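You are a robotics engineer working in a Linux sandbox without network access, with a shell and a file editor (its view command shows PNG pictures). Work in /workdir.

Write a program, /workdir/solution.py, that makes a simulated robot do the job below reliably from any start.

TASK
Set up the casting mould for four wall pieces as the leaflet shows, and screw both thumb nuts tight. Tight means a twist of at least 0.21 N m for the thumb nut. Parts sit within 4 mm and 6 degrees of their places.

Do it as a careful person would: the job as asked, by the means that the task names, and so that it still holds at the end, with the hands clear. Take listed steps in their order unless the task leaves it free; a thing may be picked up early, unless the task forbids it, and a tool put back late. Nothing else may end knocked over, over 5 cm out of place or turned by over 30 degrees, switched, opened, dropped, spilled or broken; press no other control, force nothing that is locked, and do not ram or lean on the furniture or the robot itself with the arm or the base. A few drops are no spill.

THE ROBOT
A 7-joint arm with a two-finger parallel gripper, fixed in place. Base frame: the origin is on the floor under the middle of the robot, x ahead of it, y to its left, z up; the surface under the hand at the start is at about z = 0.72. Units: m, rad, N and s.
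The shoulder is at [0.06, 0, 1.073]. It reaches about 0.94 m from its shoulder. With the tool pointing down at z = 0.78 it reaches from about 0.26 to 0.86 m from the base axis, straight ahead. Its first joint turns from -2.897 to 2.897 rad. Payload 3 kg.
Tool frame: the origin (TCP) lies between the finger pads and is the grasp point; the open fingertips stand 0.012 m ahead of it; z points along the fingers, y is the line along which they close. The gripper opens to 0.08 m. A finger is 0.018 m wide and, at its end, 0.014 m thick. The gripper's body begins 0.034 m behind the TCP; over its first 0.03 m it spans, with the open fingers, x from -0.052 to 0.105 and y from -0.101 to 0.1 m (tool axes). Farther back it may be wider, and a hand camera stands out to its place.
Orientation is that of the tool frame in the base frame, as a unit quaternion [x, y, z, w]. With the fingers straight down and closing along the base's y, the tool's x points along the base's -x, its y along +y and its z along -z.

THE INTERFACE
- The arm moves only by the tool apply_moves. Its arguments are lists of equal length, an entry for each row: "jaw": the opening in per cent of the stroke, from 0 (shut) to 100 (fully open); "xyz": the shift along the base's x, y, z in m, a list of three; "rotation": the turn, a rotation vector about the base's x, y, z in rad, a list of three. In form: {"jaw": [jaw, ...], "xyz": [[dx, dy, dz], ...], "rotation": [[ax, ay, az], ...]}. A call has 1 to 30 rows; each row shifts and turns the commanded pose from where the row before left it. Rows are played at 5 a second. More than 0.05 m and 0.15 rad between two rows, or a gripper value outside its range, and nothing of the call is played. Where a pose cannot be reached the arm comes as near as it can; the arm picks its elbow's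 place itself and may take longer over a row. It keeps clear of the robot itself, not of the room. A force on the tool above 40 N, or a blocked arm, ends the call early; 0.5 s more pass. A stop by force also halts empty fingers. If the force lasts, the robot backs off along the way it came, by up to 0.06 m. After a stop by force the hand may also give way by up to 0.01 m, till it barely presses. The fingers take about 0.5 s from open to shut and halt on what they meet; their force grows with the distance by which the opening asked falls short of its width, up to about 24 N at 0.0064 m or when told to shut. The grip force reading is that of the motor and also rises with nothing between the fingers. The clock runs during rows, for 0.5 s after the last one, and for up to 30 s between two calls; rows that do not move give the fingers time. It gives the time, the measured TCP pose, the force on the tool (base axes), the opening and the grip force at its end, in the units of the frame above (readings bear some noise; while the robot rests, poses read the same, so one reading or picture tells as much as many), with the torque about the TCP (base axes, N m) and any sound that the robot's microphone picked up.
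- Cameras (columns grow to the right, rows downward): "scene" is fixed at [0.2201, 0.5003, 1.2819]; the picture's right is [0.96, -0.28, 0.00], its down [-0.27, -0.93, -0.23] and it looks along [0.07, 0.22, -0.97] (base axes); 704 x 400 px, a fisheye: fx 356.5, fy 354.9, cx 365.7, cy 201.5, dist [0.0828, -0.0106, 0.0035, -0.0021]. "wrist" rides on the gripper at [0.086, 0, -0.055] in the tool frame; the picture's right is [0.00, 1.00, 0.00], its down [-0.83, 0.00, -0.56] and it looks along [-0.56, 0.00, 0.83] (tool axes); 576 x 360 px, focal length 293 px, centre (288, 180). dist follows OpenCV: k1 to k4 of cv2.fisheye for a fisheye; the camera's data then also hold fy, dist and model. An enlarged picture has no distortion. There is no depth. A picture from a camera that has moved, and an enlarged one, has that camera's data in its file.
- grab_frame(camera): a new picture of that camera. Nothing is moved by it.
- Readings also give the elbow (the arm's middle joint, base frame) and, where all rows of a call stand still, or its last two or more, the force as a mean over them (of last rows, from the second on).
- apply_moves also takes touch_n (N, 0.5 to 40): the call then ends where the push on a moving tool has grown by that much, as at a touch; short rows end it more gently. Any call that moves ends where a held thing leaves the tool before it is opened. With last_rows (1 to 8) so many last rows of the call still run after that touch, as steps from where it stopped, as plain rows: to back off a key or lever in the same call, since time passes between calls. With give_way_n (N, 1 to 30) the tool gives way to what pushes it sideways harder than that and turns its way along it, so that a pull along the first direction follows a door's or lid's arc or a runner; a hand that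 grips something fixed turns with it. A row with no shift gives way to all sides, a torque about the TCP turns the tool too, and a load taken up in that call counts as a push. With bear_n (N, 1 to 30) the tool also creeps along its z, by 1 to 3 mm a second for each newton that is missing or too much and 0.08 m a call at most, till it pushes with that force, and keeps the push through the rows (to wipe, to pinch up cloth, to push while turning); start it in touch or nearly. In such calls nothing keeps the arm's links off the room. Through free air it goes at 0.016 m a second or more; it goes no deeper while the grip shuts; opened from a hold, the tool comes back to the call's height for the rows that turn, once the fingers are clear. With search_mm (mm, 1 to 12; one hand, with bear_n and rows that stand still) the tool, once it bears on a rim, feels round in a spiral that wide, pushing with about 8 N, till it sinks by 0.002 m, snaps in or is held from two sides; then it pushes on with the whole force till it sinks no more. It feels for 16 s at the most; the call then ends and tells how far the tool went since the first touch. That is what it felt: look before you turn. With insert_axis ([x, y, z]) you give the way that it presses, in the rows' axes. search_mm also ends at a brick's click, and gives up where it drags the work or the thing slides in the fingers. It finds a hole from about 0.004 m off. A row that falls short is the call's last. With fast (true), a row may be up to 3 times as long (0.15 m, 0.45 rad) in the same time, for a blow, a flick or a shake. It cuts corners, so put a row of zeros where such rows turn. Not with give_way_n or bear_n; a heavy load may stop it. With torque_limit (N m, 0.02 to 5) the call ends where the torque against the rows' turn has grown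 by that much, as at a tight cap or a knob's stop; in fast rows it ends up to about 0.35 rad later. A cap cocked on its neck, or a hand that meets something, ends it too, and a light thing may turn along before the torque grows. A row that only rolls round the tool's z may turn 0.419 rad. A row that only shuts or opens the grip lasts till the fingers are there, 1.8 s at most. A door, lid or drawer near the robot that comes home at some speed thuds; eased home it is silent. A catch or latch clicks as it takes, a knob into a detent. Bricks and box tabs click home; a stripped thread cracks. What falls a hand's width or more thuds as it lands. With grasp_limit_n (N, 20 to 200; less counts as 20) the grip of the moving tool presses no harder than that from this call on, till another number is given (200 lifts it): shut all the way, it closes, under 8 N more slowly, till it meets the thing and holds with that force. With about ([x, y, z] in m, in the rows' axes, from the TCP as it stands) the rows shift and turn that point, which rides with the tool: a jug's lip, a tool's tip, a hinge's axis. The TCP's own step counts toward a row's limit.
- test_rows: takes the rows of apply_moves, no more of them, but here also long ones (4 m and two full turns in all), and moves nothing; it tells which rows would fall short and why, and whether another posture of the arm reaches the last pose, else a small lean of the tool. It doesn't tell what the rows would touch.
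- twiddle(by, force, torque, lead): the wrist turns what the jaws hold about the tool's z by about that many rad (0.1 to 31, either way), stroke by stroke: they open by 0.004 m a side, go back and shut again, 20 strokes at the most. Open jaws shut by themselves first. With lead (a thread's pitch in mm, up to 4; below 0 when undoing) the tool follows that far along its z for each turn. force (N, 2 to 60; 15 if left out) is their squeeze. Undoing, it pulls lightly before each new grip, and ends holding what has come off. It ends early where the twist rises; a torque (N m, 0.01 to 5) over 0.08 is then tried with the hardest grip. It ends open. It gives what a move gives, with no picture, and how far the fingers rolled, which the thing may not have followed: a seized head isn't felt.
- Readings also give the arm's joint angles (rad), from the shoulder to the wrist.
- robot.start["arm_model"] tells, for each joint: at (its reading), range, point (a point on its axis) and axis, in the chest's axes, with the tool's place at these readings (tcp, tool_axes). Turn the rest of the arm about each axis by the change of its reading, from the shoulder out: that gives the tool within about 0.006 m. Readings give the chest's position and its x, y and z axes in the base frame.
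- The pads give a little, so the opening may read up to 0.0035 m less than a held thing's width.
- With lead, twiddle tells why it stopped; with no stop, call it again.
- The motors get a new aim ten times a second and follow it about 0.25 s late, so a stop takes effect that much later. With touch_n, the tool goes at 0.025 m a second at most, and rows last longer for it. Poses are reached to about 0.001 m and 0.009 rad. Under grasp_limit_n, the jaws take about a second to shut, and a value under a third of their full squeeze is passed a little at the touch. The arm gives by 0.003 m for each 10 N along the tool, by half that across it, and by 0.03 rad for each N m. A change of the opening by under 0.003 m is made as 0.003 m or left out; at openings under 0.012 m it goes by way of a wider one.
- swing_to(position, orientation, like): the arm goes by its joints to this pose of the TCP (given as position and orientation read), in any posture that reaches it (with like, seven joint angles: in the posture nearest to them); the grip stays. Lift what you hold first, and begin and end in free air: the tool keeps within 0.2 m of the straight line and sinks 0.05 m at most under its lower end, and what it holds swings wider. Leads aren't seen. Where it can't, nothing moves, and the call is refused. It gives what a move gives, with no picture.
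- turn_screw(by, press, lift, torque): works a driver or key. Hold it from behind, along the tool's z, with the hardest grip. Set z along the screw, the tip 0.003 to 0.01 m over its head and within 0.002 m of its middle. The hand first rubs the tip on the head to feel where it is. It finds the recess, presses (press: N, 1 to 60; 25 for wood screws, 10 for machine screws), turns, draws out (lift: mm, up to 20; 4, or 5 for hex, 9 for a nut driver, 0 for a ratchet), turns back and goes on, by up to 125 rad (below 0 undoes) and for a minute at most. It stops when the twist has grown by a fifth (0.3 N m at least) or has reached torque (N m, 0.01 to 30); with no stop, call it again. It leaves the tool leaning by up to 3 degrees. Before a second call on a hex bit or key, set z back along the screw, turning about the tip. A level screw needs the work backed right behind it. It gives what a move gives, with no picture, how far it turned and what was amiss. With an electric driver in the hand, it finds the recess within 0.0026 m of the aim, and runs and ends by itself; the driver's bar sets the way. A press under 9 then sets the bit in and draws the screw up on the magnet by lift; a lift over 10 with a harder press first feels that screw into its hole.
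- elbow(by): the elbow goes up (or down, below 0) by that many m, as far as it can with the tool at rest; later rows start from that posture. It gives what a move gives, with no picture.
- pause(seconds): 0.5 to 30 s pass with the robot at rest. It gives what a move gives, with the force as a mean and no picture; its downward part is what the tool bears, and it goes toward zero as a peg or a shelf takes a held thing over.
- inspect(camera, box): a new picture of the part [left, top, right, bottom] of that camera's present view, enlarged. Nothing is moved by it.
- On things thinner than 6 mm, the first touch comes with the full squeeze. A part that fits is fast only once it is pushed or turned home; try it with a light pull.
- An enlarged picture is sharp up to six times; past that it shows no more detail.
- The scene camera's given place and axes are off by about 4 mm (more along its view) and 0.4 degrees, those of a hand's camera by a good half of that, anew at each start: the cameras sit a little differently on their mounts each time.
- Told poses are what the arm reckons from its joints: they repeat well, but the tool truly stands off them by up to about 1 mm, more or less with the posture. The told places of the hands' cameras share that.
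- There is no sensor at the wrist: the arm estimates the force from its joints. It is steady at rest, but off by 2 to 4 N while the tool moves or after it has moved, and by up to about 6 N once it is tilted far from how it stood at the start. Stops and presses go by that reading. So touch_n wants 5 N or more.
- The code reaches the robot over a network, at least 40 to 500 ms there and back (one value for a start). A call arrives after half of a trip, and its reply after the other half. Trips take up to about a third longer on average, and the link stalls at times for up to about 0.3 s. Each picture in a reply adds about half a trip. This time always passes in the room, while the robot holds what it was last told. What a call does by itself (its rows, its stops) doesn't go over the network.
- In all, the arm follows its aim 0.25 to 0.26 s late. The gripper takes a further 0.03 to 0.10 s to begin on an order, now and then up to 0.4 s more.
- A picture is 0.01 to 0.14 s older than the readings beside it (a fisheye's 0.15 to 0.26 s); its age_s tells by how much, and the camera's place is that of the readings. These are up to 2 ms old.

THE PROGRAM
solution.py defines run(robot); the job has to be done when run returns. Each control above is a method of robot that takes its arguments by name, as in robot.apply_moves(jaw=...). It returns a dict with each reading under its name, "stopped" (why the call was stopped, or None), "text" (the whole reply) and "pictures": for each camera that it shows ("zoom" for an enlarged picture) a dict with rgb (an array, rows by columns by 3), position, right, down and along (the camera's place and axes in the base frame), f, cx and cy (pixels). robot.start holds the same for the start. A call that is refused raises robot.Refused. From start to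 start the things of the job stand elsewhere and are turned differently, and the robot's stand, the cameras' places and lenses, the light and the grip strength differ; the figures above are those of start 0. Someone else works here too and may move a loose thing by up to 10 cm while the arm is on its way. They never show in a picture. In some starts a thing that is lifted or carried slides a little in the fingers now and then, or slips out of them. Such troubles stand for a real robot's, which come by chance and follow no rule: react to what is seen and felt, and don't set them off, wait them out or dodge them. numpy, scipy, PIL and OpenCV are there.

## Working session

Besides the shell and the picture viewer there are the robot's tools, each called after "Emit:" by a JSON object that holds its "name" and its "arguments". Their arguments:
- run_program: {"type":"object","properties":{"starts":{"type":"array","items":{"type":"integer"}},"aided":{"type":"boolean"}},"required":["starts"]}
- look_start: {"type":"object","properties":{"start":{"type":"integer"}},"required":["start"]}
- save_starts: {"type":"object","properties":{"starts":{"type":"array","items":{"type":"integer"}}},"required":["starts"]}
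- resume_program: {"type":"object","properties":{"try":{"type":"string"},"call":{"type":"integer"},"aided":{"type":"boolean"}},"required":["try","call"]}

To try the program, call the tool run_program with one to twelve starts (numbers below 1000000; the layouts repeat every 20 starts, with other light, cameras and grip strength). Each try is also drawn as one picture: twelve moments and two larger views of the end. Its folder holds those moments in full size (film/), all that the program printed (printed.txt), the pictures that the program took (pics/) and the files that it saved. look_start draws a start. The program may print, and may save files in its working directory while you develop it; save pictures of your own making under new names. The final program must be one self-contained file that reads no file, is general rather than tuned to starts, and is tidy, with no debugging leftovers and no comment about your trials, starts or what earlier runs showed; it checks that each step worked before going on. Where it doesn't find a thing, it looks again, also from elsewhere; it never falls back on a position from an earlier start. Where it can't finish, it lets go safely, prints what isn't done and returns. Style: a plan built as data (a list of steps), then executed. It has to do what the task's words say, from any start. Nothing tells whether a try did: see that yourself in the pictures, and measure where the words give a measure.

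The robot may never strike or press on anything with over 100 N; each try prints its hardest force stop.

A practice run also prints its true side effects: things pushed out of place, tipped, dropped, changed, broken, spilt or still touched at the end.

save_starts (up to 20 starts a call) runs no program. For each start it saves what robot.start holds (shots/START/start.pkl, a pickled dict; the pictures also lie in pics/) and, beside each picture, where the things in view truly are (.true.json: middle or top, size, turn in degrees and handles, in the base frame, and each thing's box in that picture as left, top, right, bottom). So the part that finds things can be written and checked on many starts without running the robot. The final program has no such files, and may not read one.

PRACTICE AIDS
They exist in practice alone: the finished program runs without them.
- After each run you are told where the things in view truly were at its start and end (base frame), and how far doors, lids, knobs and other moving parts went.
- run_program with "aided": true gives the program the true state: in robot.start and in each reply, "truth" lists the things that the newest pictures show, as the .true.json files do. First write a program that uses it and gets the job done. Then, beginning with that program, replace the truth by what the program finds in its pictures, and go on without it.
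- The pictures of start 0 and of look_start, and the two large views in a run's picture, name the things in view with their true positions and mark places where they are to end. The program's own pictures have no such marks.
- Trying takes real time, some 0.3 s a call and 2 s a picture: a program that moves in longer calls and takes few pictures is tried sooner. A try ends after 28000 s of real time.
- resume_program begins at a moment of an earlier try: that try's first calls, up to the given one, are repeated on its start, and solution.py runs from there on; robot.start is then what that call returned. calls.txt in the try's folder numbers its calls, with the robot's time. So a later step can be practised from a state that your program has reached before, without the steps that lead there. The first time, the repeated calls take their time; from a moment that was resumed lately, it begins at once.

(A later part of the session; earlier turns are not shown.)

Emit:
{"name": "run_program", "arguments": {"starts": [10,11,12,13,14,15,16,17,18,19], "aided": true}}

```text
start 10: the program ran to its end; ended at 22 s after 31 calls; force stops 0; side effects: none; picture: runs/009_start10/film.png
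truly, at the start (base frame, m): mould side middle [0.327, 0.709, 0.756], turned -26.0 degrees; mould side middle [0.348, 0.752, 0.756], turned 154.0 degrees; mould plate middle [0.245, 0.611, 0.75], turned -55.0 degrees; mould plate middle [0.27, 0.575, 0.75], turned -55.0 degrees; mould plate middle [0.296, 0.539, 0.75], turned -55.0 degrees; mould plate middle [0.321, 0.503, 0.75], turned -55.0 degrees; mould plate middle [0.347, 0.467, 0.75], turned -55.0 degrees; wire cage middle [0.692, 0.333, 0.758], turned -45.0 degrees; wire cage middle [0.726, 0.299, 0.758], turned -45.0 degrees; wire cage middle [0.76, 0.265, 0.758], turned -45.0 degrees; wire cage middle [0.794, 0.231, 0.758], turned -45.0 degrees; clamp bar middle [0.517, 0.292, 0.726], turned 176.0 degrees; thumb nut middle [0.768, 0.136, 0.728], turned 6.0 degrees; thumb nut middle [0.716, 0.438, 0.728], turned -63.0 degrees; plate holder middle [0.296, 0.539, 0.727], turned -55.0 degrees
truly, at the end (base frame, m): mould side middle [0.327, 0.709, 0.756], turned -26.0 degrees; mould side middle [0.348, 0.752, 0.756], turned 154.0 degrees; mould plate middle [0.245, 0.611, 0.75], turned -55.0 degrees; mould plate middle [0.27, 0.575, 0.75], turned -55.0 degrees; mould plate middle [0.296, 0.539, 0.75], turned -55.0 degrees; mould plate middle [0.321, 0.503, 0.75], turned -55.0 degrees; mould plate middle [0.347, 0.467, 0.75], turned -55.0 degrees; wire cage middle [0.692, 0.333, 0.758], turned -45.0 degrees; wire cage middle [0.726, 0.299, 0.758], turned -45.0 degrees; wire cage middle [0.76, 0.265, 0.758], turned -45.0 degrees; wire cage middle [0.794, 0.231, 0.758], turned -45.0 degrees; clamp bar middle [0.517, 0.292, 0.726], turned 176.0 degrees; thumb nut middle [0.768, 0.136, 0.728], turned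 6.0 degrees; thumb nut middle [0.716, 0.438, 0.728], turned -63.0 degrees
err [-0.0002 -0.0002  0.    ] [ 0.     0.    -0.002] None [1.3, -0.8, -0.1] 0.0 19.4 [1.349, -0.255, 0.023, 2.072, 0.005, 1.325, 1.37]
err [ 0.0001  0.0007 -0.0006] [-0.0022  0.0027  0.0039] None [1.7, 0.1, 1.7] 0.0 19.4 [1.346, -0.105, -0.117, 1.904, -0.009, 1.772, 0.005]
err [ 0.0002 -0.0007  0.0004] [-0.003  -0.0052  0.0015] None [1.4, 1.3, 0.5] 0.0 19.7 [1.086, -0.122, -0.449, 1.908, -0.04, 1.768, 0.044]
err [-0.0005 -0.0008 -0.0002] [ 0.0035  0.0004 -0.0028] None [1.5, 0.2, -0.8] 0.0 20.0 [0.799, -0.15, -0.75, 1.906, -0.068, 1.773, 0.08]
err [-0.0001  0.0006 -0.0004] [-0.0024 -0.0014 -0.002 ] None [1.1, 0.4, -1.1] 0.0 19.1 [0.546, -0.244, -1.049, 1.909, -0.147, 1.778, 0.169]
err [-0.0005 -0.0001  0.0006] [ 0.0012 -0.0072 -0.0001] None [0.6, 0.9, -0.1] 0.0 19.6 [0.22, -0.44, -1.227, 1.892, -0.281, 1.824, 0.319]

start 11: the program ran to its end; ended at 17 s after 31 calls; force stops 0; side effects: none; picture: runs/009_start11/film.png
truly, at the start (base frame, m): mould side middle [0.239, 0.714, 0.756], turned -37.0 degrees; mould side middle [0.268, 0.752, 0.756], turned 143.0 degrees; mould plate middle [0.094, 0.676, 0.75], turned -53.0 degrees; mould plate middle [0.121, 0.641, 0.75], turned -53.0 degrees; mould plate middle [0.147, 0.606, 0.75], turned -53.0 degrees; mould plate middle [0.173, 0.57, 0.75], turned -53.0 degrees; mould plate middle [0.2, 0.535, 0.75], turned -53.0 degrees; wire cage middle [0.608, 0.377, 0.758], turned -38.0 degrees; wire cage middle [0.645, 0.348, 0.758], turned -38.0 degrees; wire cage middle [0.683, 0.318, 0.758], turned -38.0 degrees; wire cage middle [0.721, 0.288, 0.758], turned -38.0 degrees; clamp bar middle [0.514, 0.258, 0.726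], turned -9.0 degrees; thumb nut middle [0.372, 0.415, 0.728], turned -177.0 degrees; thumb nut middle [0.76, 0.421, 0.728], turned -26.0 degrees; orange wall segment middle [0.694, 0.016, 0.766], turned -49.0 degrees
truly, at the end (base frame, m): mould side middle [0.239, 0.714, 0.756], turned -37.0 degrees; mould side middle [0.268, 0.752, 0.756], turned 143.0 degrees; mould plate middle [0.094, 0.676, 0.75], turned -53.0 degrees; mould plate middle [0.121, 0.641, 0.75], turned -53.0 degrees; mould plate middle [0.147, 0.606, 0.75], turned -53.0 degrees; mould plate middle [0.173, 0.57, 0.75], turned -53.0 degrees; mould plate middle [0.2, 0.535, 0.75], turned -53.0 degrees; wire cage middle [0.608, 0.377, 0.758], turned -38.0 degrees; wire cage middle [0.645, 0.348, 0.758], turned -38.0 degrees; wire cage middle [0.683, 0.318, 0.758], turned -38.0 degrees; wire cage middle [0.721, 0.288, 0.758], turned -38.0 degrees; clamp bar middle [0.514, 0.258, 0.726], turned -9.0 degrees; thumb nut middle [0.372, 0.415, 0.728], turned -177.0 degrees; thumb nut middle [0.76, 0.421, 0.728], turned -26.0 degrees
err [-0.0006 -0.0004 -0.0001] [ 0.     0.002 -0.002] None [0.4, -0.3, 0.8] 0.0 31.2 [0.499, -0.651, -0.101, 2.525, -0.065, 1.267, 0.438]
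err [ 0.0002  0.0004 -0.0005] [0.0007 0.0018 0.0026] None [0.4, 2.1, 2.5] 0.0 30.9 [0.934, -0.11, 0.272, 1.906, 0.021, 1.768, -0.026]
err [ 0.0005 -0.0002  0.0005] [ 0.001   0.0002 -0.0019] None [0.2, 1.7, 1.2] 0.0 30.9 [0.623, -0.106, -0.014, 1.906, 0.0, 1.768, 0.002]
err [ 0.0002 -0.0002 -0.0006] [-0.0024 -0.004  -0.0015] None [-1.4, 0.6, 1.6] 0.0 30.7 [0.312, -0.113, -0.295, 1.909, -0.024, 1.765, 0.028]
err [-0.0006 -0.0003  0.0003] [ 0.0018  0.0039 -0.0007] None [2.2, 2.9, -0.1] 0.0 31.2 [0.082, -0.134, -0.654, 1.902, -0.056, 1.775, 0.065]
err [-0.      0.0011  0.0002] [-0.0029 -0.0001  0.0045] None [1.0, 0.0, 0.1] 0.0 31.0 [-0.169, -0.206, -0.963, 1.908, -0.12, 1.777, 0.131]

start 12: the program ran to its end; ended at 23 s after 31 calls; force stops 0; side effects: none; picture: runs/009_start12/film.png
truly, at the start (base frame, m): mould side middle [0.155, 0.675, 0.756], turned -65.0 degrees; mould side middle [0.198, 0.696, 0.756], turned 115.0 degrees; mould plate middle [0.016, 0.554, 0.75], turned -43.0 degrees; mould plate middle [0.048, 0.524, 0.75], turned -43.0 degrees; mould plate middle [0.08, 0.494, 0.75], turned -43.0 degrees; mould plate middle [0.112, 0.464, 0.75], turned -43.0 degrees; mould plate middle [0.144, 0.434, 0.75], turned -43.0 degrees; wire cage middle [0.532, 0.277, 0.758], turned -51.0 degrees; wire cage middle [0.562, 0.24, 0.758], turned -51.0 degrees; wire cage middle [0.593, 0.202, 0.758], turned -51.0 degrees; wire cage middle [0.623, 0.165, 0.758], turned -51.0 degrees; clamp bar middle [0.327, 0.353, 0.726], turned -40.0 degrees; thumb nut middle [0.372, 0.127, 0.728], turned 101.0 degrees; thumb nut middle [0.388, 0.194, 0.728], turned 149.0 degrees; leaflet middle [0.629, 0.531, 0.853], turned -53.0 degrees; cage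 holder middle [0.577, 0.221, 0.746], turned -51.0 degrees
truly, at the end (base frame, m): mould side middle [0.155, 0.675, 0.756], turned -65.0 degrees; mould side middle [0.198, 0.696, 0.756], turned 115.0 degrees; mould plate middle [0.016, 0.554, 0.75], turned -43.0 degrees; mould plate middle [0.048, 0.524, 0.75], turned -43.0 degrees; mould plate middle [0.08, 0.494, 0.75], turned -43.0 degrees; mould plate middle [0.112, 0.464, 0.75], turned -43.0 degrees; mould plate middle [0.144, 0.434, 0.75], turned -43.0 degrees; wire cage middle [0.532, 0.277, 0.758], turned -51.0 degrees; wire cage middle [0.562, 0.24, 0.758], turned -51.0 degrees; wire cage middle [0.593, 0.202, 0.758], turned -51.0 degrees; wire cage middle [0.623, 0.165, 0.758], turned -51.0 degrees; clamp bar middle [0.327, 0.353, 0.726], turned -40.0 degrees; thumb nut middle [0.372, 0.127, 0.728], turned 101.0 degrees; thumb nut middle [0.388, 0.194, 0.728], turned 149.0 degrees
err [-0.0005 -0.0004 -0.0006] [0. 0. 0.] None [0.2, -1.1, -1.2] 0.0 32.1 [0.89, -0.197, 0.023, 2.201, 0.005, 1.138, 0.911]
err [0.0006 0.0006 0.0007] [-0.0029 -0.0012 -0.001 ] None [-0.7, 0.1, 0.9] 0.0 32.6 [1.073, -0.105, 0.14, 1.901, 0.009, 1.773, -0.01]
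err [-0.     -0.0011 -0.0002] [ 0.0061 -0.0002  0.0012] None [-0.3, -0.1, -0.1] 0.0 32.6 [0.754, -0.112, -0.14, 1.911, -0.009, 1.765, 0.007]
err [ 0.0001  0.0004 -0.0002] [ 0.0007  0.0023 -0.0063] None [-0.3, 0.6, -0.2] 0.0 33.0 [0.513, -0.119, -0.485, 1.904, -0.037, 1.772, 0.047]
err [-0.001   0.0005  0.0003] [-0.0013 -0.0022  0.0042] None [-0.1, -1.4, -0.4] 0.0 32.8 [0.257, -0.166, -0.805, 1.911, -0.084, 1.772, 0.093]
err [ 0.0006  0.0003 -0.0001] [ 0.0001 -0.0011 -0.0016] None [-0.5, -0.8, -0.6] 0.0 32.8 [-0.017, -0.255, -1.087, 1.902, -0.154, 1.785, 0.18]

start 13: the program ran to its end; ended at 18 s after 31 calls; force stops 0; side effects: none; picture: runs/009_start13/film.png
truly, at the start (base frame, m): mould side middle [0.545, 0.254, 0.756], turned -107.0 degrees; mould side middle [0.591, 0.24, 0.756], turned 73.0 degrees; mould plate middle [0.425, 0.323, 0.75], turned -88.0 degrees; mould plate middle [0.427, 0.279, 0.75], turned -88.0 degrees; mould plate middle [0.429, 0.235, 0.75], turned -88.0 degrees; mould plate middle [0.431, 0.191, 0.75], turned -88.0 degrees; mould plate middle [0.433, 0.148, 0.75], turned -88.0 degrees; wire cage middle [0.423, -0.299, 0.758], turned -75.0 degrees; wire cage middle [0.435, -0.345, 0.758], turned -75.0 degrees; wire cage middle [0.448, -0.391, 0.758], turned -75.0 degrees; wire cage middle [0.46, -0.438, 0.758], turned -75.0 degrees; clamp bar middle [0.35, -0.067, 0.726], turned 120.0 degrees; thumb nut middle [0.342, -0.232, 0.728], turned -25.0 degrees; thumb nut middle [0.642, -0.245, 0.728], turned -78.0 degrees; leaflet middle [0.769, 0.015, 0.853], turned -88.0 degrees; side holder middle [0.568, 0.247, 0.727], turned -107.0 degrees
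truly, at the end (base frame, m): mould side middle [0.545, 0.254, 0.756], turned -107.0 degrees; mould side middle [0.591, 0.24, 0.756], turned 73.0 degrees; mould plate middle [0.425, 0.323, 0.75], turned -88.0 degrees; mould plate middle [0.427, 0.279, 0.75], turned -88.0 degrees; mould plate middle [0.429, 0.235, 0.75], turned -88.0 degrees; mould plate middle [0.431, 0.191, 0.75], turned -88.0 degrees; mould plate middle [0.433, 0.148, 0.75], turned -88.0 degrees; wire cage middle [0.423, -0.299, 0.758], turned -75.0 degrees; wire cage middle [0.435, -0.345, 0.758], turned -75.0 degrees; wire cage middle [0.448, -0.391, 0.758], turned -75.0 degrees; wire cage middle [0.46, -0.438, 0.758], turned -75.0 degrees; clamp bar middle [0.35, -0.067, 0.726], turned 120.0 degrees; thumb nut middle [0.342, -0.232, 0.728], turned -25.0 degrees; thumb nut middle [0.642, -0.245, 0.728], turned -78.0 degrees
err [-0.0003 -0.0003  0.0005] [0. 0. 0.] None [-0.6, 1.1, 0.3] 0.0 18.7 [0.017, -0.267, -0.073, 2.295, -0.023, 1.114, -0.045]
err [-0.0002 -0.0005 -0.0006] [ 0.0017 -0.0022 -0.002 ] None [-0.7, 2.8, -1.0] 0.0 18.6 [-0.529, -0.134, -0.653, 1.906, -0.054, 1.77, 0.063]
err [0.0004 0.0004 0.0003] [0.0002 0.0039 0.0021] None [-0.2, 1.4, -0.3] 0.0 19.4 [-0.248, -0.112, -0.342, 1.904, -0.028, 1.773, 0.03]
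err [-0.0003  0.0001  0.0003] [-0.002   0.0004  0.0004] None [-1.7, -0.2, 2.7] 0.0 18.4 [0.035, -0.108, -0.033, 1.906, -0.003, 1.772, 0.003]
err [-0.0003 -0.0001  0.0007] [ 0.0008  0.0022 -0.0001] None [-0.5, -0.5, 3.0] 0.0 18.9 [0.321, -0.11, 0.274, 1.904, 0.021, 1.773, -0.024]
err [ 0.0004 -0.0001 -0.    ] [ 0.0024 -0.0047  0.001 ] None [-0.1, -0.6, 1.7] 0.0 19.2 [0.606, -0.131, 0.581, 1.909, 0.047, 1.766, -0.058]

start 14: the program ran to its end; ended at 20 s after 31 calls; force stops 0; side effects: none; picture: runs/009_start14/film.png
truly, at the start (base frame, m): mould side middle [0.542, 0.347, 0.756], turned -105.0 degrees; mould side middle [0.588, 0.335, 0.756], turned 75.0 degrees; mould plate middle [0.394, 0.374, 0.75], turned -116.0 degrees; mould plate middle [0.375, 0.334, 0.75], turned -116.0 degrees; mould plate middle [0.356, 0.294, 0.75], turned -116.0 degrees; mould plate middle [0.337, 0.255, 0.75], turned -116.0 degrees; mould plate middle [0.318, 0.215, 0.75], turned -116.0 degrees; wire cage middle [0.47, -0.138, 0.758], turned -100.0 degrees; wire cage middle [0.462, -0.185, 0.758], turned -100.0 degrees; wire cage middle [0.453, -0.232, 0.758], turned -100.0 degrees; wire cage middle [0.445, -0.28, 0.758], turned -100.0 degrees; clamp bar middle [0.346, 0.053, 0.726], turned 125.0 degrees; thumb nut middle [0.352, -0.108, 0.728], turned -130.0 degrees; thumb nut middle [0.579, -0.344, 0.728], turned -68.0 degrees; cage holder middle [0.458, -0.209, 0.746], turned -100.0 degrees; leaflet middle [0.787, 0.013, 0.853], turned -91.0 degrees
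truly, at the end (base frame, m): mould side middle [0.542, 0.347, 0.756], turned -105.0 degrees; mould side middle [0.588, 0.335, 0.756], turned 75.0 degrees; mould plate middle [0.394, 0.374, 0.75], turned -116.0 degrees; mould plate middle [0.375, 0.334, 0.75], turned -116.0 degrees; mould plate middle [0.356, 0.294, 0.75], turned -116.0 degrees; mould plate middle [0.337, 0.255, 0.75], turned -116.0 degrees; mould plate middle [0.318, 0.215, 0.75], turned -116.0 degrees; wire cage middle [0.47, -0.138, 0.758], turned -100.0 degrees; wire cage middle [0.462, -0.185, 0.758], turned -100.0 degrees; wire cage middle [0.453, -0.232, 0.758], turned -100.0 degrees; wire cage middle [0.445, -0.28, 0.758], turned -100.0 degrees; clamp bar middle [0.346, 0.053, 0.726], turned 125.0 degrees; thumb nut middle [0.352, -0.108, 0.728], turned -130.0 degrees; thumb nut middle [0.579, -0.344, 0.728], turned -68.0 degrees
err [-0.0003 -0.0002  0.0002] [ 0.    -0.002  0.   ] None [-0.3, -0.2, 0.1] 0.0 25.5 [0.0, -0.552, 0.0, 2.365, 0.0, 1.325, -0.002]
err [ 0.0002 -0.0012 -0.    ] [0.0043 0.0007 0.0001] None [-0.5, -0.9, 0.5] 0.0 25.2 [-0.532, -0.129, -0.651, 1.901, -0.052, 1.775, 0.061]
err [0.0013 0.0004 0.0001] [0.0037 0.0008 0.0031] None [0.2, -1.2, -0.4] 0.0 25.4 [-0.251, -0.11, -0.34, 1.902, -0.024, 1.772, 0.026]
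err [-0.0006 -0.      0.0003] [-0.0048 -0.0079 -0.0031] None [-0.5, -1.3, 0.0] 0.0 26.0 [0.033, -0.113, -0.03, 1.913, -0.003, 1.763, 0.009]
err [-0.0007  0.      0.0004] [-0.0006  0.0017  0.0021] None [-0.8, -0.6, -0.3] 0.0 26.1 [0.319, -0.112, 0.278, 1.906, 0.023, 1.773, -0.024]
err [ 0.0001  0.0001 -0.0008] [ 0.0014  0.0013 -0.0064] None [0.4, -0.2, 0.1] 0.0 25.9 [0.602, -0.129, 0.581, 1.909, 0.052, 1.768, -0.052]

start 15: the program ran to its end; ended at 20 s after 31 calls; force stops 0; side effects: none; picture: runs/009_start15/film.png
truly, at the start (base frame, m): mould side middle [0.142, 0.734, 0.756], turned -45.0 degrees; mould side middle [0.176, 0.768, 0.756], turned 135.0 degrees; mould plate middle [-0.052, 0.647, 0.75], turned -32.0 degrees; mould plate middle [-0.014, 0.624, 0.75], turned -32.0 degrees; mould plate middle [0.023, 0.601, 0.75], turned -32.0 degrees; mould plate middle [0.06, 0.578, 0.75], turned -32.0 degrees; mould plate middle [0.098, 0.554, 0.75], turned -32.0 degrees; wire cage middle [0.461, 0.315, 0.758], turned -42.0 degrees; wire cage middle [0.496, 0.283, 0.758], turned -42.0 degrees; wire cage middle [0.532, 0.25, 0.758], turned -42.0 degrees; wire cage middle [0.568, 0.218, 0.758], turned -42.0 degrees; clamp bar middle [0.248, 0.287, 0.726], turned 139.0 degrees; thumb nut middle [0.392, 0.171, 0.728], turned 18.0 degrees; thumb nut middle [0.371, 0.32, 0.728], turned -20.0 degrees; cage holder middle [0.514, 0.267, 0.746], turned -42.0 degrees; orange wall segment middle [0.553, 0.016, 0.766], turned -49.0 degrees
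truly, at the end (base frame, m): mould side middle [0.142, 0.734, 0.756], turned -45.0 degrees; mould side middle [0.176, 0.768, 0.756], turned 135.0 degrees; mould plate middle [-0.052, 0.647, 0.75], turned -32.0 degrees; mould plate middle [-0.014, 0.624, 0.75], turned -32.0 degrees; mould plate middle [0.023, 0.601, 0.75], turned -32.0 degrees; mould plate middle [0.06, 0.578, 0.75], turned -32.0 degrees; mould plate middle [0.098, 0.554, 0.75], turned -32.0 degrees; wire cage middle [0.461, 0.315, 0.758], turned -42.0 degrees; wire cage middle [0.496, 0.283, 0.758], turned -42.0 degrees; wire cage middle [0.532, 0.25, 0.758], turned -42.0 degrees; wire cage middle [0.568, 0.218, 0.758], turned -42.0 degrees; clamp bar middle [0.248, 0.287, 0.726], turned 139.0 degrees; thumb nut middle [0.392, 0.171, 0.728], turned 18.0 degrees; thumb nut middle [0.371, 0.32, 0.728], turned -20.0 degrees
err [-0.0001 -0.0005  0.0004] [ 0.002 -0.002  0.   ] None [0.2, 0.5, -0.9] 0.0 24.7 [0.585, -0.543, 0.017, 2.318, 0.009, 1.365, 0.597]
err [-0.0007 -0.     -0.0008] [-0.0012  0.0005  0.0014] None [-0.7, 0.8, 0.5] 0.0 24.7 [0.934, -0.11, 0.274, 1.908, 0.021, 1.77, -0.024]
err [ 0.0007 -0.0002 -0.0003] [-0.0009 -0.0004 -0.0015] None [-0.2, 2.0, 0.7] 0.0 25.8 [0.623, -0.105, -0.012, 1.904, 0.0, 1.77, 0.0]
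err [-0.0002 -0.0003  0.0005] [-0.002  -0.0016  0.0004] None [-0.9, 1.9, 0.7] 0.0 24.8 [0.311, -0.113, -0.293, 1.906, -0.024, 1.768, 0.026]
err [-0.0004  0.0001 -0.0007] [ 0.0064  0.0004 -0.0039] None [-0.2, 2.0, 0.6] 0.0 24.6 [0.082, -0.134, -0.654, 1.906, -0.052, 1.773, 0.065]
err [0.0009 0.0001 0.0004] [-0.002   0.0046  0.0042] None [1.2, 0.6, 0.7] 0.0 25.0 [-0.176, -0.195, -0.96, 1.902, -0.115, 1.778, 0.127]

start 16: the program ran to its end; ended at 26 s after 31 calls; force stops 0; side effects: none; picture: runs/009_start16/film.png
truly, at the start (base frame, m): mould side middle [0.15, 0.745, 0.756], turned -40.0 degrees; mould side middle [0.181, 0.782, 0.756], turned 140.0 degrees; mould plate middle [-0.014, 0.609, 0.75], turned -37.0 degrees; mould plate middle [0.021, 0.583, 0.75], turned -37.0 degrees; mould plate middle [0.056, 0.556, 0.75], turned -37.0 degrees; mould plate middle [0.091, 0.53, 0.75], turned -37.0 degrees; mould plate middle [0.127, 0.504, 0.75], turned -37.0 degrees; wire cage middle [0.572, 0.419, 0.758], turned -48.0 degrees; wire cage middle [0.604, 0.383, 0.758], turned -48.0 degrees; wire cage middle [0.636, 0.347, 0.758], turned -48.0 degrees; wire cage middle [0.668, 0.311, 0.758], turned -48.0 degrees; clamp bar middle [0.303, 0.365, 0.726], turned -53.0 degrees; thumb nut middle [0.449, 0.129, 0.728], turned 75.0 degrees; thumb nut middle [0.5, 0.525, 0.728], turned -45.0 degrees; plate holder middle [0.056, 0.556, 0.727], turned -37.0 degrees; leaflet middle [0.569, 0.672, 0.853], turned -46.0 degrees
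truly, at the end (base frame, m): mould side middle [0.15, 0.745, 0.756], turned -40.0 degrees; mould side middle [0.181, 0.782, 0.756], turned 140.0 degrees; mould plate middle [-0.014, 0.609, 0.75], turned -37.0 degrees; mould plate middle [0.021, 0.583, 0.75], turned -37.0 degrees; mould plate middle [0.056, 0.556, 0.75], turned -37.0 degrees; mould plate middle [0.091, 0.53, 0.75], turned -37.0 degrees; mould plate middle [0.127, 0.504, 0.75], turned -37.0 degrees; wire cage middle [0.572, 0.419, 0.758], turned -48.0 degrees; wire cage middle [0.604, 0.383, 0.758], turned -48.0 degrees; wire cage middle [0.636, 0.347, 0.758], turned -48.0 degrees; wire cage middle [0.668, 0.311, 0.758], turned -48.0 degrees; clamp bar middle [0.303, 0.365, 0.726], turned -53.0 degrees; thumb nut middle [0.449, 0.129, 0.728], turned 75.0 degrees; thumb nut middle [0.5, 0.525, 0.728], turned -45.0 degrees
err [ 0.0001 -0.0003  0.0003] [0.002 0.    0.   ] None [0.1, -0.8, -0.6] 0.0 23.8 [1.107, -0.14, 0.04, 2.068, 0.005, 1.211, 1.145]
err [-0.0003 -0.0002 -0.0003] [0.0004 0.0016 0.001 ] None [0.3, -0.3, -0.1] 0.0 23.9 [1.168, -0.106, 0.051, 1.908, 0.003, 1.77, -0.005]
err [-0.     -0.0003  0.0003] [-0.     -0.0001  0.0023] None [1.0, -2.2, -0.2] 0.0 24.3 [0.843, -0.11, -0.22, 1.906, -0.017, 1.77, 0.016]
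err [-0.0001  0.0007 -0.0002] [-0.002   0.0023  0.0004] None [1.2, -0.4, 1.1] 0.0 24.3 [0.606, -0.126, -0.569, 1.904, -0.047, 1.772, 0.054]
err [-0.0001 -0.0002  0.0002] [ 0.0006  0.0017 -0.0021] None [1.4, -2.7, 1.2] 0.0 24.2 [0.333, -0.171, -0.878, 1.902, -0.089, 1.777, 0.105]
err [0.0001 0.0005 0.0001] [-0.0024 -0.0047 -0.001 ] None [0.4, -4.1, -0.2] 0.0 24.5 [0.082, -0.323, -1.152, 1.904, -0.201, 1.792, 0.232]

start 17: the program ran to its end; ended at 17 s after 31 calls; force stops 0; side effects: none; picture: runs/009_start17/film.png
truly, at the start (base frame, m): mould side middle [0.63, -0.152, 0.756], turned -126.0 degrees; mould side middle [0.669, -0.18, 0.756], turned 54.0 degrees; mould plate middle [0.6, 0.009, 0.75], turned -126.0 degrees; mould plate middle [0.574, -0.027, 0.75], turned -126.0 degrees; mould plate middle [0.548, -0.062, 0.75], turned -126.0 degrees; mould plate middle [0.522, -0.097, 0.75], turned -126.0 degrees; mould plate middle [0.496, -0.133, 0.75], turned -126.0 degrees; wire cage middle [0.251, -0.529, 0.758], turned -124.0 degrees; wire cage middle [0.224, -0.569, 0.758], turned -124.0 degrees; wire cage middle [0.197, -0.608, 0.758], turned -124.0 degrees; wire cage middle [0.17, -0.648, 0.758], turned -124.0 degrees; clamp bar middle [0.252, -0.209, 0.726], turned 40.0 degrees; thumb nut middle [0.158, -0.491, 0.728], turned -9.0 degrees; thumb nut middle [0.08, -0.541, 0.728], turned 40.0 degrees; leaflet middle [0.606, -0.495, 0.853], turned -140.0 degrees; side holder middle [0.65, -0.166, 0.727], turned -126.0 degrees
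truly, at the end (base frame, m): mould side middle [0.63, -0.152, 0.756], turned -126.0 degrees; mould side middle [0.669, -0.18, 0.756], turned 54.0 degrees; mould plate middle [0.6, 0.009, 0.75], turned -126.0 degrees; mould plate middle [0.574, -0.027, 0.75], turned -126.0 degrees; mould plate middle [0.548, -0.062, 0.75], turned -126.0 degrees; mould plate middle [0.522, -0.097, 0.75], turned -126.0 degrees; mould plate middle [0.496, -0.133, 0.75], turned -126.0 degrees; wire cage middle [0.251, -0.529, 0.758], turned -124.0 degrees; wire cage middle [0.224, -0.569, 0.758], turned -124.0 degrees; wire cage middle [0.197, -0.608, 0.758], turned -124.0 degrees; wire cage middle [0.17, -0.648, 0.758], turned -124.0 degrees; clamp bar middle [0.252, -0.209, 0.726], turned 40.0 degrees; thumb nut middle [0.158, -0.491, 0.728], turned -9.0 degrees; thumb nut middle [0.08, -0.541, 0.728], turned 40.0 degrees
err [-0.0002  0.     -0.0001] [0.    0.002 0.002] None [0.9, 0.3, 2.0] 0.0 33.6 [0.262, -0.386, -0.733, 2.121, -0.262, 1.323, -0.37]
err [-0.      0.0004 -0.    ] [-0.003  -0.0014 -0.0031] None [1.4, 1.6, 1.8] 0.0 33.6 [-0.119, -0.223, -1.009, 1.908, -0.129, 1.777, 0.15]
err [ 0.001 -0.    -0.   ] [-0.0013 -0.0022  0.0042] None [1.7, 1.3, -0.8] 0.0 33.3 [0.159, -0.145, -0.719, 1.906, -0.066, 1.768, 0.073]
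err [-0.0006 -0.      0.0006] [-0.0067  0.0023 -0.0026] None [0.6, 0.7, 0.2] 0.0 33.8 [0.407, -0.115, -0.382, 1.904, -0.033, 1.773, 0.038]
err [-0.0004 -0.0002 -0.0007] [0.0055 0.0016 0.001 ] None [0.4, 0.0, 1.3] 0.0 33.0 [0.663, -0.11, -0.052, 1.911, 0.002, 1.765, 0.0]
err [-0.0003  0.0005  0.0004] [-0.0023 -0.0037 -0.0051] None [0.5, -0.3, -0.7] 0.0 33.3 [1.025, -0.108, 0.188, 1.904, 0.012, 1.77, -0.009]

start 18: the program ran to its end; ended at 14 s after 31 calls; force stops 0; side effects: none; picture: runs/009_start18/film.png
truly, at the start (base frame, m): mould side middle [0.197, 0.605, 0.756], turned -38.0 degrees; mould side middle [0.227, 0.643, 0.756], turned 142.0 degrees; mould plate middle [-0.034, 0.57, 0.75], turned -39.0 degrees; mould plate middle [0.0, 0.542, 0.75], turned -39.0 degrees; mould plate middle [0.034, 0.514, 0.75], turned -39.0 degrees; mould plate middle [0.068, 0.486, 0.75], turned -39.0 degrees; mould plate middle [0.102, 0.458, 0.75], turned -39.0 degrees; wire cage middle [0.519, 0.291, 0.758], turned -42.0 degrees; wire cage middle [0.555, 0.259, 0.758], turned -42.0 degrees; wire cage middle [0.59, 0.227, 0.758], turned -42.0 degrees; wire cage middle [0.626, 0.195, 0.758], turned -42.0 degrees; clamp bar middle [0.248, 0.321, 0.726], turned -52.0 degrees; thumb nut middle [0.431, 0.25, 0.728], turned -140.0 degrees; thumb nut middle [0.713, 0.153, 0.728], turned 162.0 degrees; plate holder middle [0.034, 0.514, 0.727], turned -39.0 degrees; side holder middle [0.212, 0.624, 0.727], turned -38.0 degrees
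truly, at the end (base frame, m): mould side middle [0.197, 0.605, 0.756], turned -38.0 degrees; mould side middle [0.227, 0.643, 0.756], turned 142.0 degrees; mould plate middle [-0.034, 0.57, 0.75], turned -39.0 degrees; mould plate middle [0.0, 0.542, 0.75], turned -39.0 degrees; mould plate middle [0.034, 0.514, 0.75], turned -39.0 degrees; mould plate middle [0.068, 0.486, 0.75], turned -39.0 degrees; mould plate middle [0.102, 0.458, 0.75], turned -39.0 degrees; wire cage middle [0.519, 0.291, 0.758], turned -42.0 degrees; wire cage middle [0.555, 0.259, 0.758], turned -42.0 degrees; wire cage middle [0.59, 0.227, 0.758], turned -42.0 degrees; wire cage middle [0.626, 0.195, 0.758], turned -42.0 degrees; clamp bar middle [0.248, 0.321, 0.726], turned -52.0 degrees; thumb nut middle [0.431, 0.25, 0.728], turned -140.0 degrees; thumb nut middle [0.713, 0.153, 0.728], turned 162.0 degrees
err [-0.0002 -0.0005  0.0008] [ 0.004 -0.004  0.002] None [1.8, -0.4, -1.1] 0.0 27.2 [1.215, -0.288, 0.03, 2.33, 0.007, 1.096, 1.237]
err [ 0.0002  0.001  -0.0004] [-0.0075 -0.0015  0.0006] None [-0.4, 0.1, 0.4] 0.0 27.3 [1.278, -0.101, -0.051, 1.901, -0.007, 1.773, 0.007]
err [ 0.0004 -0.0005 -0.    ] [-0.0042 -0.0014  0.0012] None [-1.6, -1.4, -0.3] 0.0 27.4 [1.025, -0.115, -0.391, 1.906, -0.035, 1.77, 0.037]
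err [-0.0009  0.0003  0.0003] [ 0.0039 -0.002  -0.0008] None [0.0, 0.0, 0.3] 0.0 27.1 [0.759, -0.15, -0.709, 1.911, -0.066, 1.768, 0.075]
err [0.0005 0.0002 0.0003] [-0.0002  0.0004 -0.0047] None [0.6, -1.9, 0.2] 0.0 27.2 [0.482, -0.208, -1.002, 1.901, -0.119, 1.78, 0.141]
err [-0.0003 -0.0006  0.0004] [-0.0003  0.001   0.0017] None [0.0, 1.0, 0.2] 0.0 28.1 [0.176, -0.387, -1.208, 1.895, -0.25, 1.813, 0.281]

start 19: the program ran to its end; ended at 16 s after 31 calls; force stops 0; side effects: none; picture: runs/009_start19/film.png
truly, at the start (base frame, m): mould side middle [0.191, 0.652, 0.756], turned -33.0 degrees; mould side middle [0.218, 0.692, 0.756], turned 147.0 degrees; mould plate middle [-0.004, 0.526, 0.75], turned -15.0 degrees; mould plate middle [0.039, 0.515, 0.75], turned -15.0 degrees; mould plate middle [0.081, 0.504, 0.75], turned -15.0 degrees; mould plate middle [0.124, 0.493, 0.75], turned -15.0 degrees; mould plate middle [0.166, 0.481, 0.75], turned -15.0 degrees; wire cage middle [0.546, 0.338, 0.758], turned -35.0 degrees; wire cage middle [0.586, 0.31, 0.758], turned -35.0 degrees; wire cage middle [0.625, 0.283, 0.758], turned -35.0 degrees; wire cage middle [0.664, 0.255, 0.758], turned -35.0 degrees; clamp bar middle [0.363, 0.163, 0.726], turned -28.0 degrees; thumb nut middle [0.543, 0.167, 0.728], turned -180.0 degrees; thumb nut middle [0.615, 0.073, 0.728], turned -19.0 degrees; plate holder middle [0.081, 0.504, 0.727], turned -15.0 degrees; wash tile middle [-0.106, 0.672, 0.724], turned -42.0 degrees
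truly, at the end (base frame, m): mould side middle [0.191, 0.652, 0.756], turned -33.0 degrees; mould side middle [0.218, 0.692, 0.756], turned 147.0 degrees; mould plate middle [-0.004, 0.526, 0.75], turned -15.0 degrees; mould plate middle [0.039, 0.515, 0.75], turned -15.0 degrees; mould plate middle [0.081, 0.504, 0.75], turned -15.0 degrees; mould plate middle [0.124, 0.493, 0.75], turned -15.0 degrees; mould plate middle [0.166, 0.481, 0.75], turned -15.0 degrees; wire cage middle [0.546, 0.338, 0.758], turned -35.0 degrees; wire cage middle [0.586, 0.31, 0.758], turned -35.0 degrees; wire cage middle [0.625, 0.283, 0.758], turned -35.0 degrees; wire cage middle [0.664, 0.255, 0.758], turned -35.0 degrees; clamp bar middle [0.363, 0.163, 0.726], turned -28.0 degrees; thumb nut middle [0.543, 0.167, 0.728], turned -180.0 degrees; thumb nut middle [0.615, 0.073, 0.728], turned -19.0 degrees
err [ 0.0003 -0.0003  0.0007] [0. 0. 0.] None [-0.2, 0.9, 1.0] 0.0 17.3 [1.026, -0.506, 0.553, 2.335, 0.271, 1.258, 1.435]
err [ 0.0006  0.0009 -0.0007] [ 0.0006  0.0012 -0.0001] None [0.1, 1.1, 0.3] 0.0 17.0 [1.004, -0.105, 0.206, 1.904, 0.016, 1.768, -0.019]
err [-0.0009 -0.0005 -0.0006] [-0.0027 -0.001  -0.0011] None [0.6, -0.6, 0.5] 0.0 17.3 [0.691, -0.11, -0.075, 1.911, -0.009, 1.768, 0.009]
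err [ 0.0002 -0.0001  0.001 ] [ 0.0024 -0.0016  0.0015] None [0.3, -0.1, -0.8] 0.0 16.8 [0.374, -0.115, -0.354, 1.906, -0.026, 1.77, 0.03]
err [-0.0006 -0.     -0.0002] [ 0.0022  0.0017 -0.005 ] None [2.5, 0.4, 1.2] 0.0 17.5 [0.155, -0.143, -0.719, 1.906, -0.065, 1.773, 0.077]
err [ 0.0002  0.0002 -0.0002] [-0.0024  0.0048  0.0026] None [2.5, 1.2, -1.2] 0.0 17.0 [-0.103, -0.222, -1.019, 1.906, -0.136, 1.778, 0.15]
```

```bash
cd /workdir; ls; ls dev runs; cat dev/geo.py; cat dev/sheet.py; cat dev/explore_head.py; cat solution.py | tail -40
```

```text
dev
pics
runs
shots
solution.py
start0
dev:
cal0.pkl
cal1.pkl
explore_head.py
geo.py
m1.py
m2.py
m3.py
meas.py
sheet.py

runs:
002_start1
003_start3
004_start0
005_start0
006_start0
007_start0
008_start0
008_start1
008_start2
008_start3
008_start4
008_start5
008_start6
008_start7
008_start8
008_start9
009_start10
009_start11
009_start12
009_start13
009_start14
009_start15
009_start16
009_start17
009_start18
009_start19
import numpy as np, json, cv2
from PIL import Image
def load(path):
    d=json.load(open(path[:-4]+'.json'))
    for k in ('position','right','down','along'): d[k]=np.array(d[k])
    d['rgb']=np.array(Image.open(path).convert('RGB'))
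    return d
def ray(p,u,v):
    if p.get('model')=='fisheye':
        K=np.array([[p['f'],0,p['cx']],[0,p['fy'],p['cy']],[0,0,1]])
        x,y=cv2.fisheye.undistortPoints(np.array([[[u,v]]],float),K,np.array(p['dist']))[0,0]
    else: x,y=(u-p['cx'])/p['f'],(v-p['cy'])/p['f']
    return p['right']*x+p['down']*y+p['along']
def onz(p,u,v,z):
    r=ray(p,u,v); return p['position']+r*(z-p['position'][2])/r[2]
import pickle,sys,numpy as np
from PIL import Image, ImageDraw
def sheet(ims,out,cols=3,labels=None):
    h,w=ims[0].shape[:2]
    W=Image.new('RGB',(w*cols,h*((len(ims)+cols-1)//cols)))
    for j,im in enumerate(ims):
        I=Image.fromarray(im)
        if labels is not None: ImageDraw.Draw(I).text((3,3),str(labels[j]),fill=(255,255,0))
        W.paste(I,((j%cols)*w,(j//cols)*h))
    W.save(out)
import numpy as np, time, pickle
from scipy.spatial.transform import Rotation as Rot
def tool(yaw,tilt=0.):
    return Rot.from_euler('z',yaw)*Rot.from_euler('y',tilt)*Rot.from_quat([0,1,0,0])
class X:
    def __init__(s,robot):
        s.robot=robot; s.r=robot.start; s.log=[]; s.jaw=100; s.yaw=0
    def go(s,p,R,jaw=None,step=0.04,**kw):
        if jaw is not None: s.jaw=jaw
        r=s.r; d=np.array(p)-r['position']; w=(R*Rot.from_quat(r['orientation']).inv()).as_rotvec()
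        n=int(max(np.linalg.norm(d)/step,np.linalg.norm(w)/0.13))+1
        r=s.robot.apply_moves(jaw=[s.jaw]*(n+1),xyz=[list(d/n)]*n+[[0,0,0]],rotation=[list(w/n)]*n+[[0,0,0]],**kw)
        s.r=r
        print('err',np.round(np.array(r['position'])-p,4),np.round((Rot.from_quat(r['orientation'])*R.inv()).as_rotvec(),4),r['stopped'],r['wrist_force'],r['finger_gap'],r['grasp_force'],r['joint angles'])
        return r
    def view(s,c,yaw,elev,dist):
        R=tool(yaw,0.597-elev)
        al=R.apply([-0.562,0,0.827])
        p=np.array(c)-al*dist-R.apply([0.086,0,-0.055])
        return s.go(p,R)
    def shot(s,tag,box=None):
        r=s.robot.grab_frame(camera='wrist') if box is None else s.robot.inspect(camera='wrist',box=[float(b) for b in box])
        p=list(r['pictures'].values())[0]
        s.log.append((tag,p,{k:v for k,v in s.r.items() if k!='pictures'},r.get('truth')))
        return p
    def zoom(s,tag,p,pt,z):
        d=np.array(pt)-p['position']; u=288+p['f']*d@p['right']/(d@p['along']); v=180+p['f']*d@p['down']/(d@p['along'])
        w,h=288/z,180/z
        u=np.clip(u,w,576-w); v=np.clip(v,h,360-h)
        return s.shot(tag,[u-w,v-h,u+w,v+h])
    def save(s): pickle.dump(s.log,open('log.pkl','wb'))
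    def __init__(s,robot):
        s.robot=robot; s.r=robot.start; s.log=[]; s.jaw=100; s.yaw=0
    def go(s,p,R,jaw=None,step=0.04,**kw):
        if jaw is not None: s.jaw=jaw
        r=s.r; d=np.array(p)-r['position']; w=(R*Rot.from_quat(r['orientation']).inv()).as_rotvec()
        n=int(max(np.linalg.norm(d)/step,np.linalg.norm(w)/0.13))+1
        r=s.robot.apply_moves(jaw=[s.jaw]*(n+1),xyz=[list(d/n)]*n+[[0,0,0]],rotation=[list(w/n)]*n+[[0,0,0]],**kw)
        s.r=r
        print('err',np.round(np.array(r['position'])-p,4),np.round((Rot.from_quat(r['orientation'])*R.inv()).as_rotvec(),4),r['stopped'],r['wrist_force'],r['finger_gap'],r['grasp_force'],r['joint angles'])
        return r
    def view(s,c,yaw,elev,dist):
        R=tool(yaw,0.597-elev)
        al=R.apply([-0.562,0,0.827])
        p=np.array(c)-al*dist-R.apply([0.086,0,-0.055])
        return s.go(p,R)
    def shot(s,tag,box=None):
        r=s.robot.grab_frame(camera='wrist') if box is None else s.robot.inspect(camera='wrist',box=[float(b) for b in box])
        p=list(r['pictures'].values())[0]
        s.log.append((tag,p,{k:v for k,v in s.r.items() if k!='pictures'},r.get('truth')))
        return p
    def zoom(s,tag,p,pt,z):
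        d=np.array(pt)-p['position']; u=288+p['f']*d@p['right']/(d@p['along']); v=180+p['f']*d@p['down']/(d@p['along'])
        w,h=288/z,180/z
        u=np.clip(u,w,576-w); v=np.clip(v,h,360-h)
        return s.shot(tag,[u-w,v-h,u+w,v+h])
    def save(s): pickle.dump(s.log,open('log.pkl','wb'))
def run(robot):
    x=X(robot)
    b0=np.degrees(np.arctan2(x.r['position'][1],x.r['position'][0]))
    bs=[-70,-35,0,35,70]
    if b0>0: bs=bs[::-1]
    x.go(np.array(x.r['position'])+[0,0,0.08],tool(0),jaw=0)
    for b in bs:
        a=np.radians(b)
        R=tool(a,0.597-0.17)
        c=np.array([0.06+0.38*np.cos(a),0.38*np.sin(a),1.25])
        x.go(c-R.apply([0.086,0,-0.055]),R)
        p=x.shot('survey')
        for box in([0,0,288,180],[288,0,576,180],[0,150,288,330],[288,150,576,330]): x.shot('z',box)
    x.save()
```

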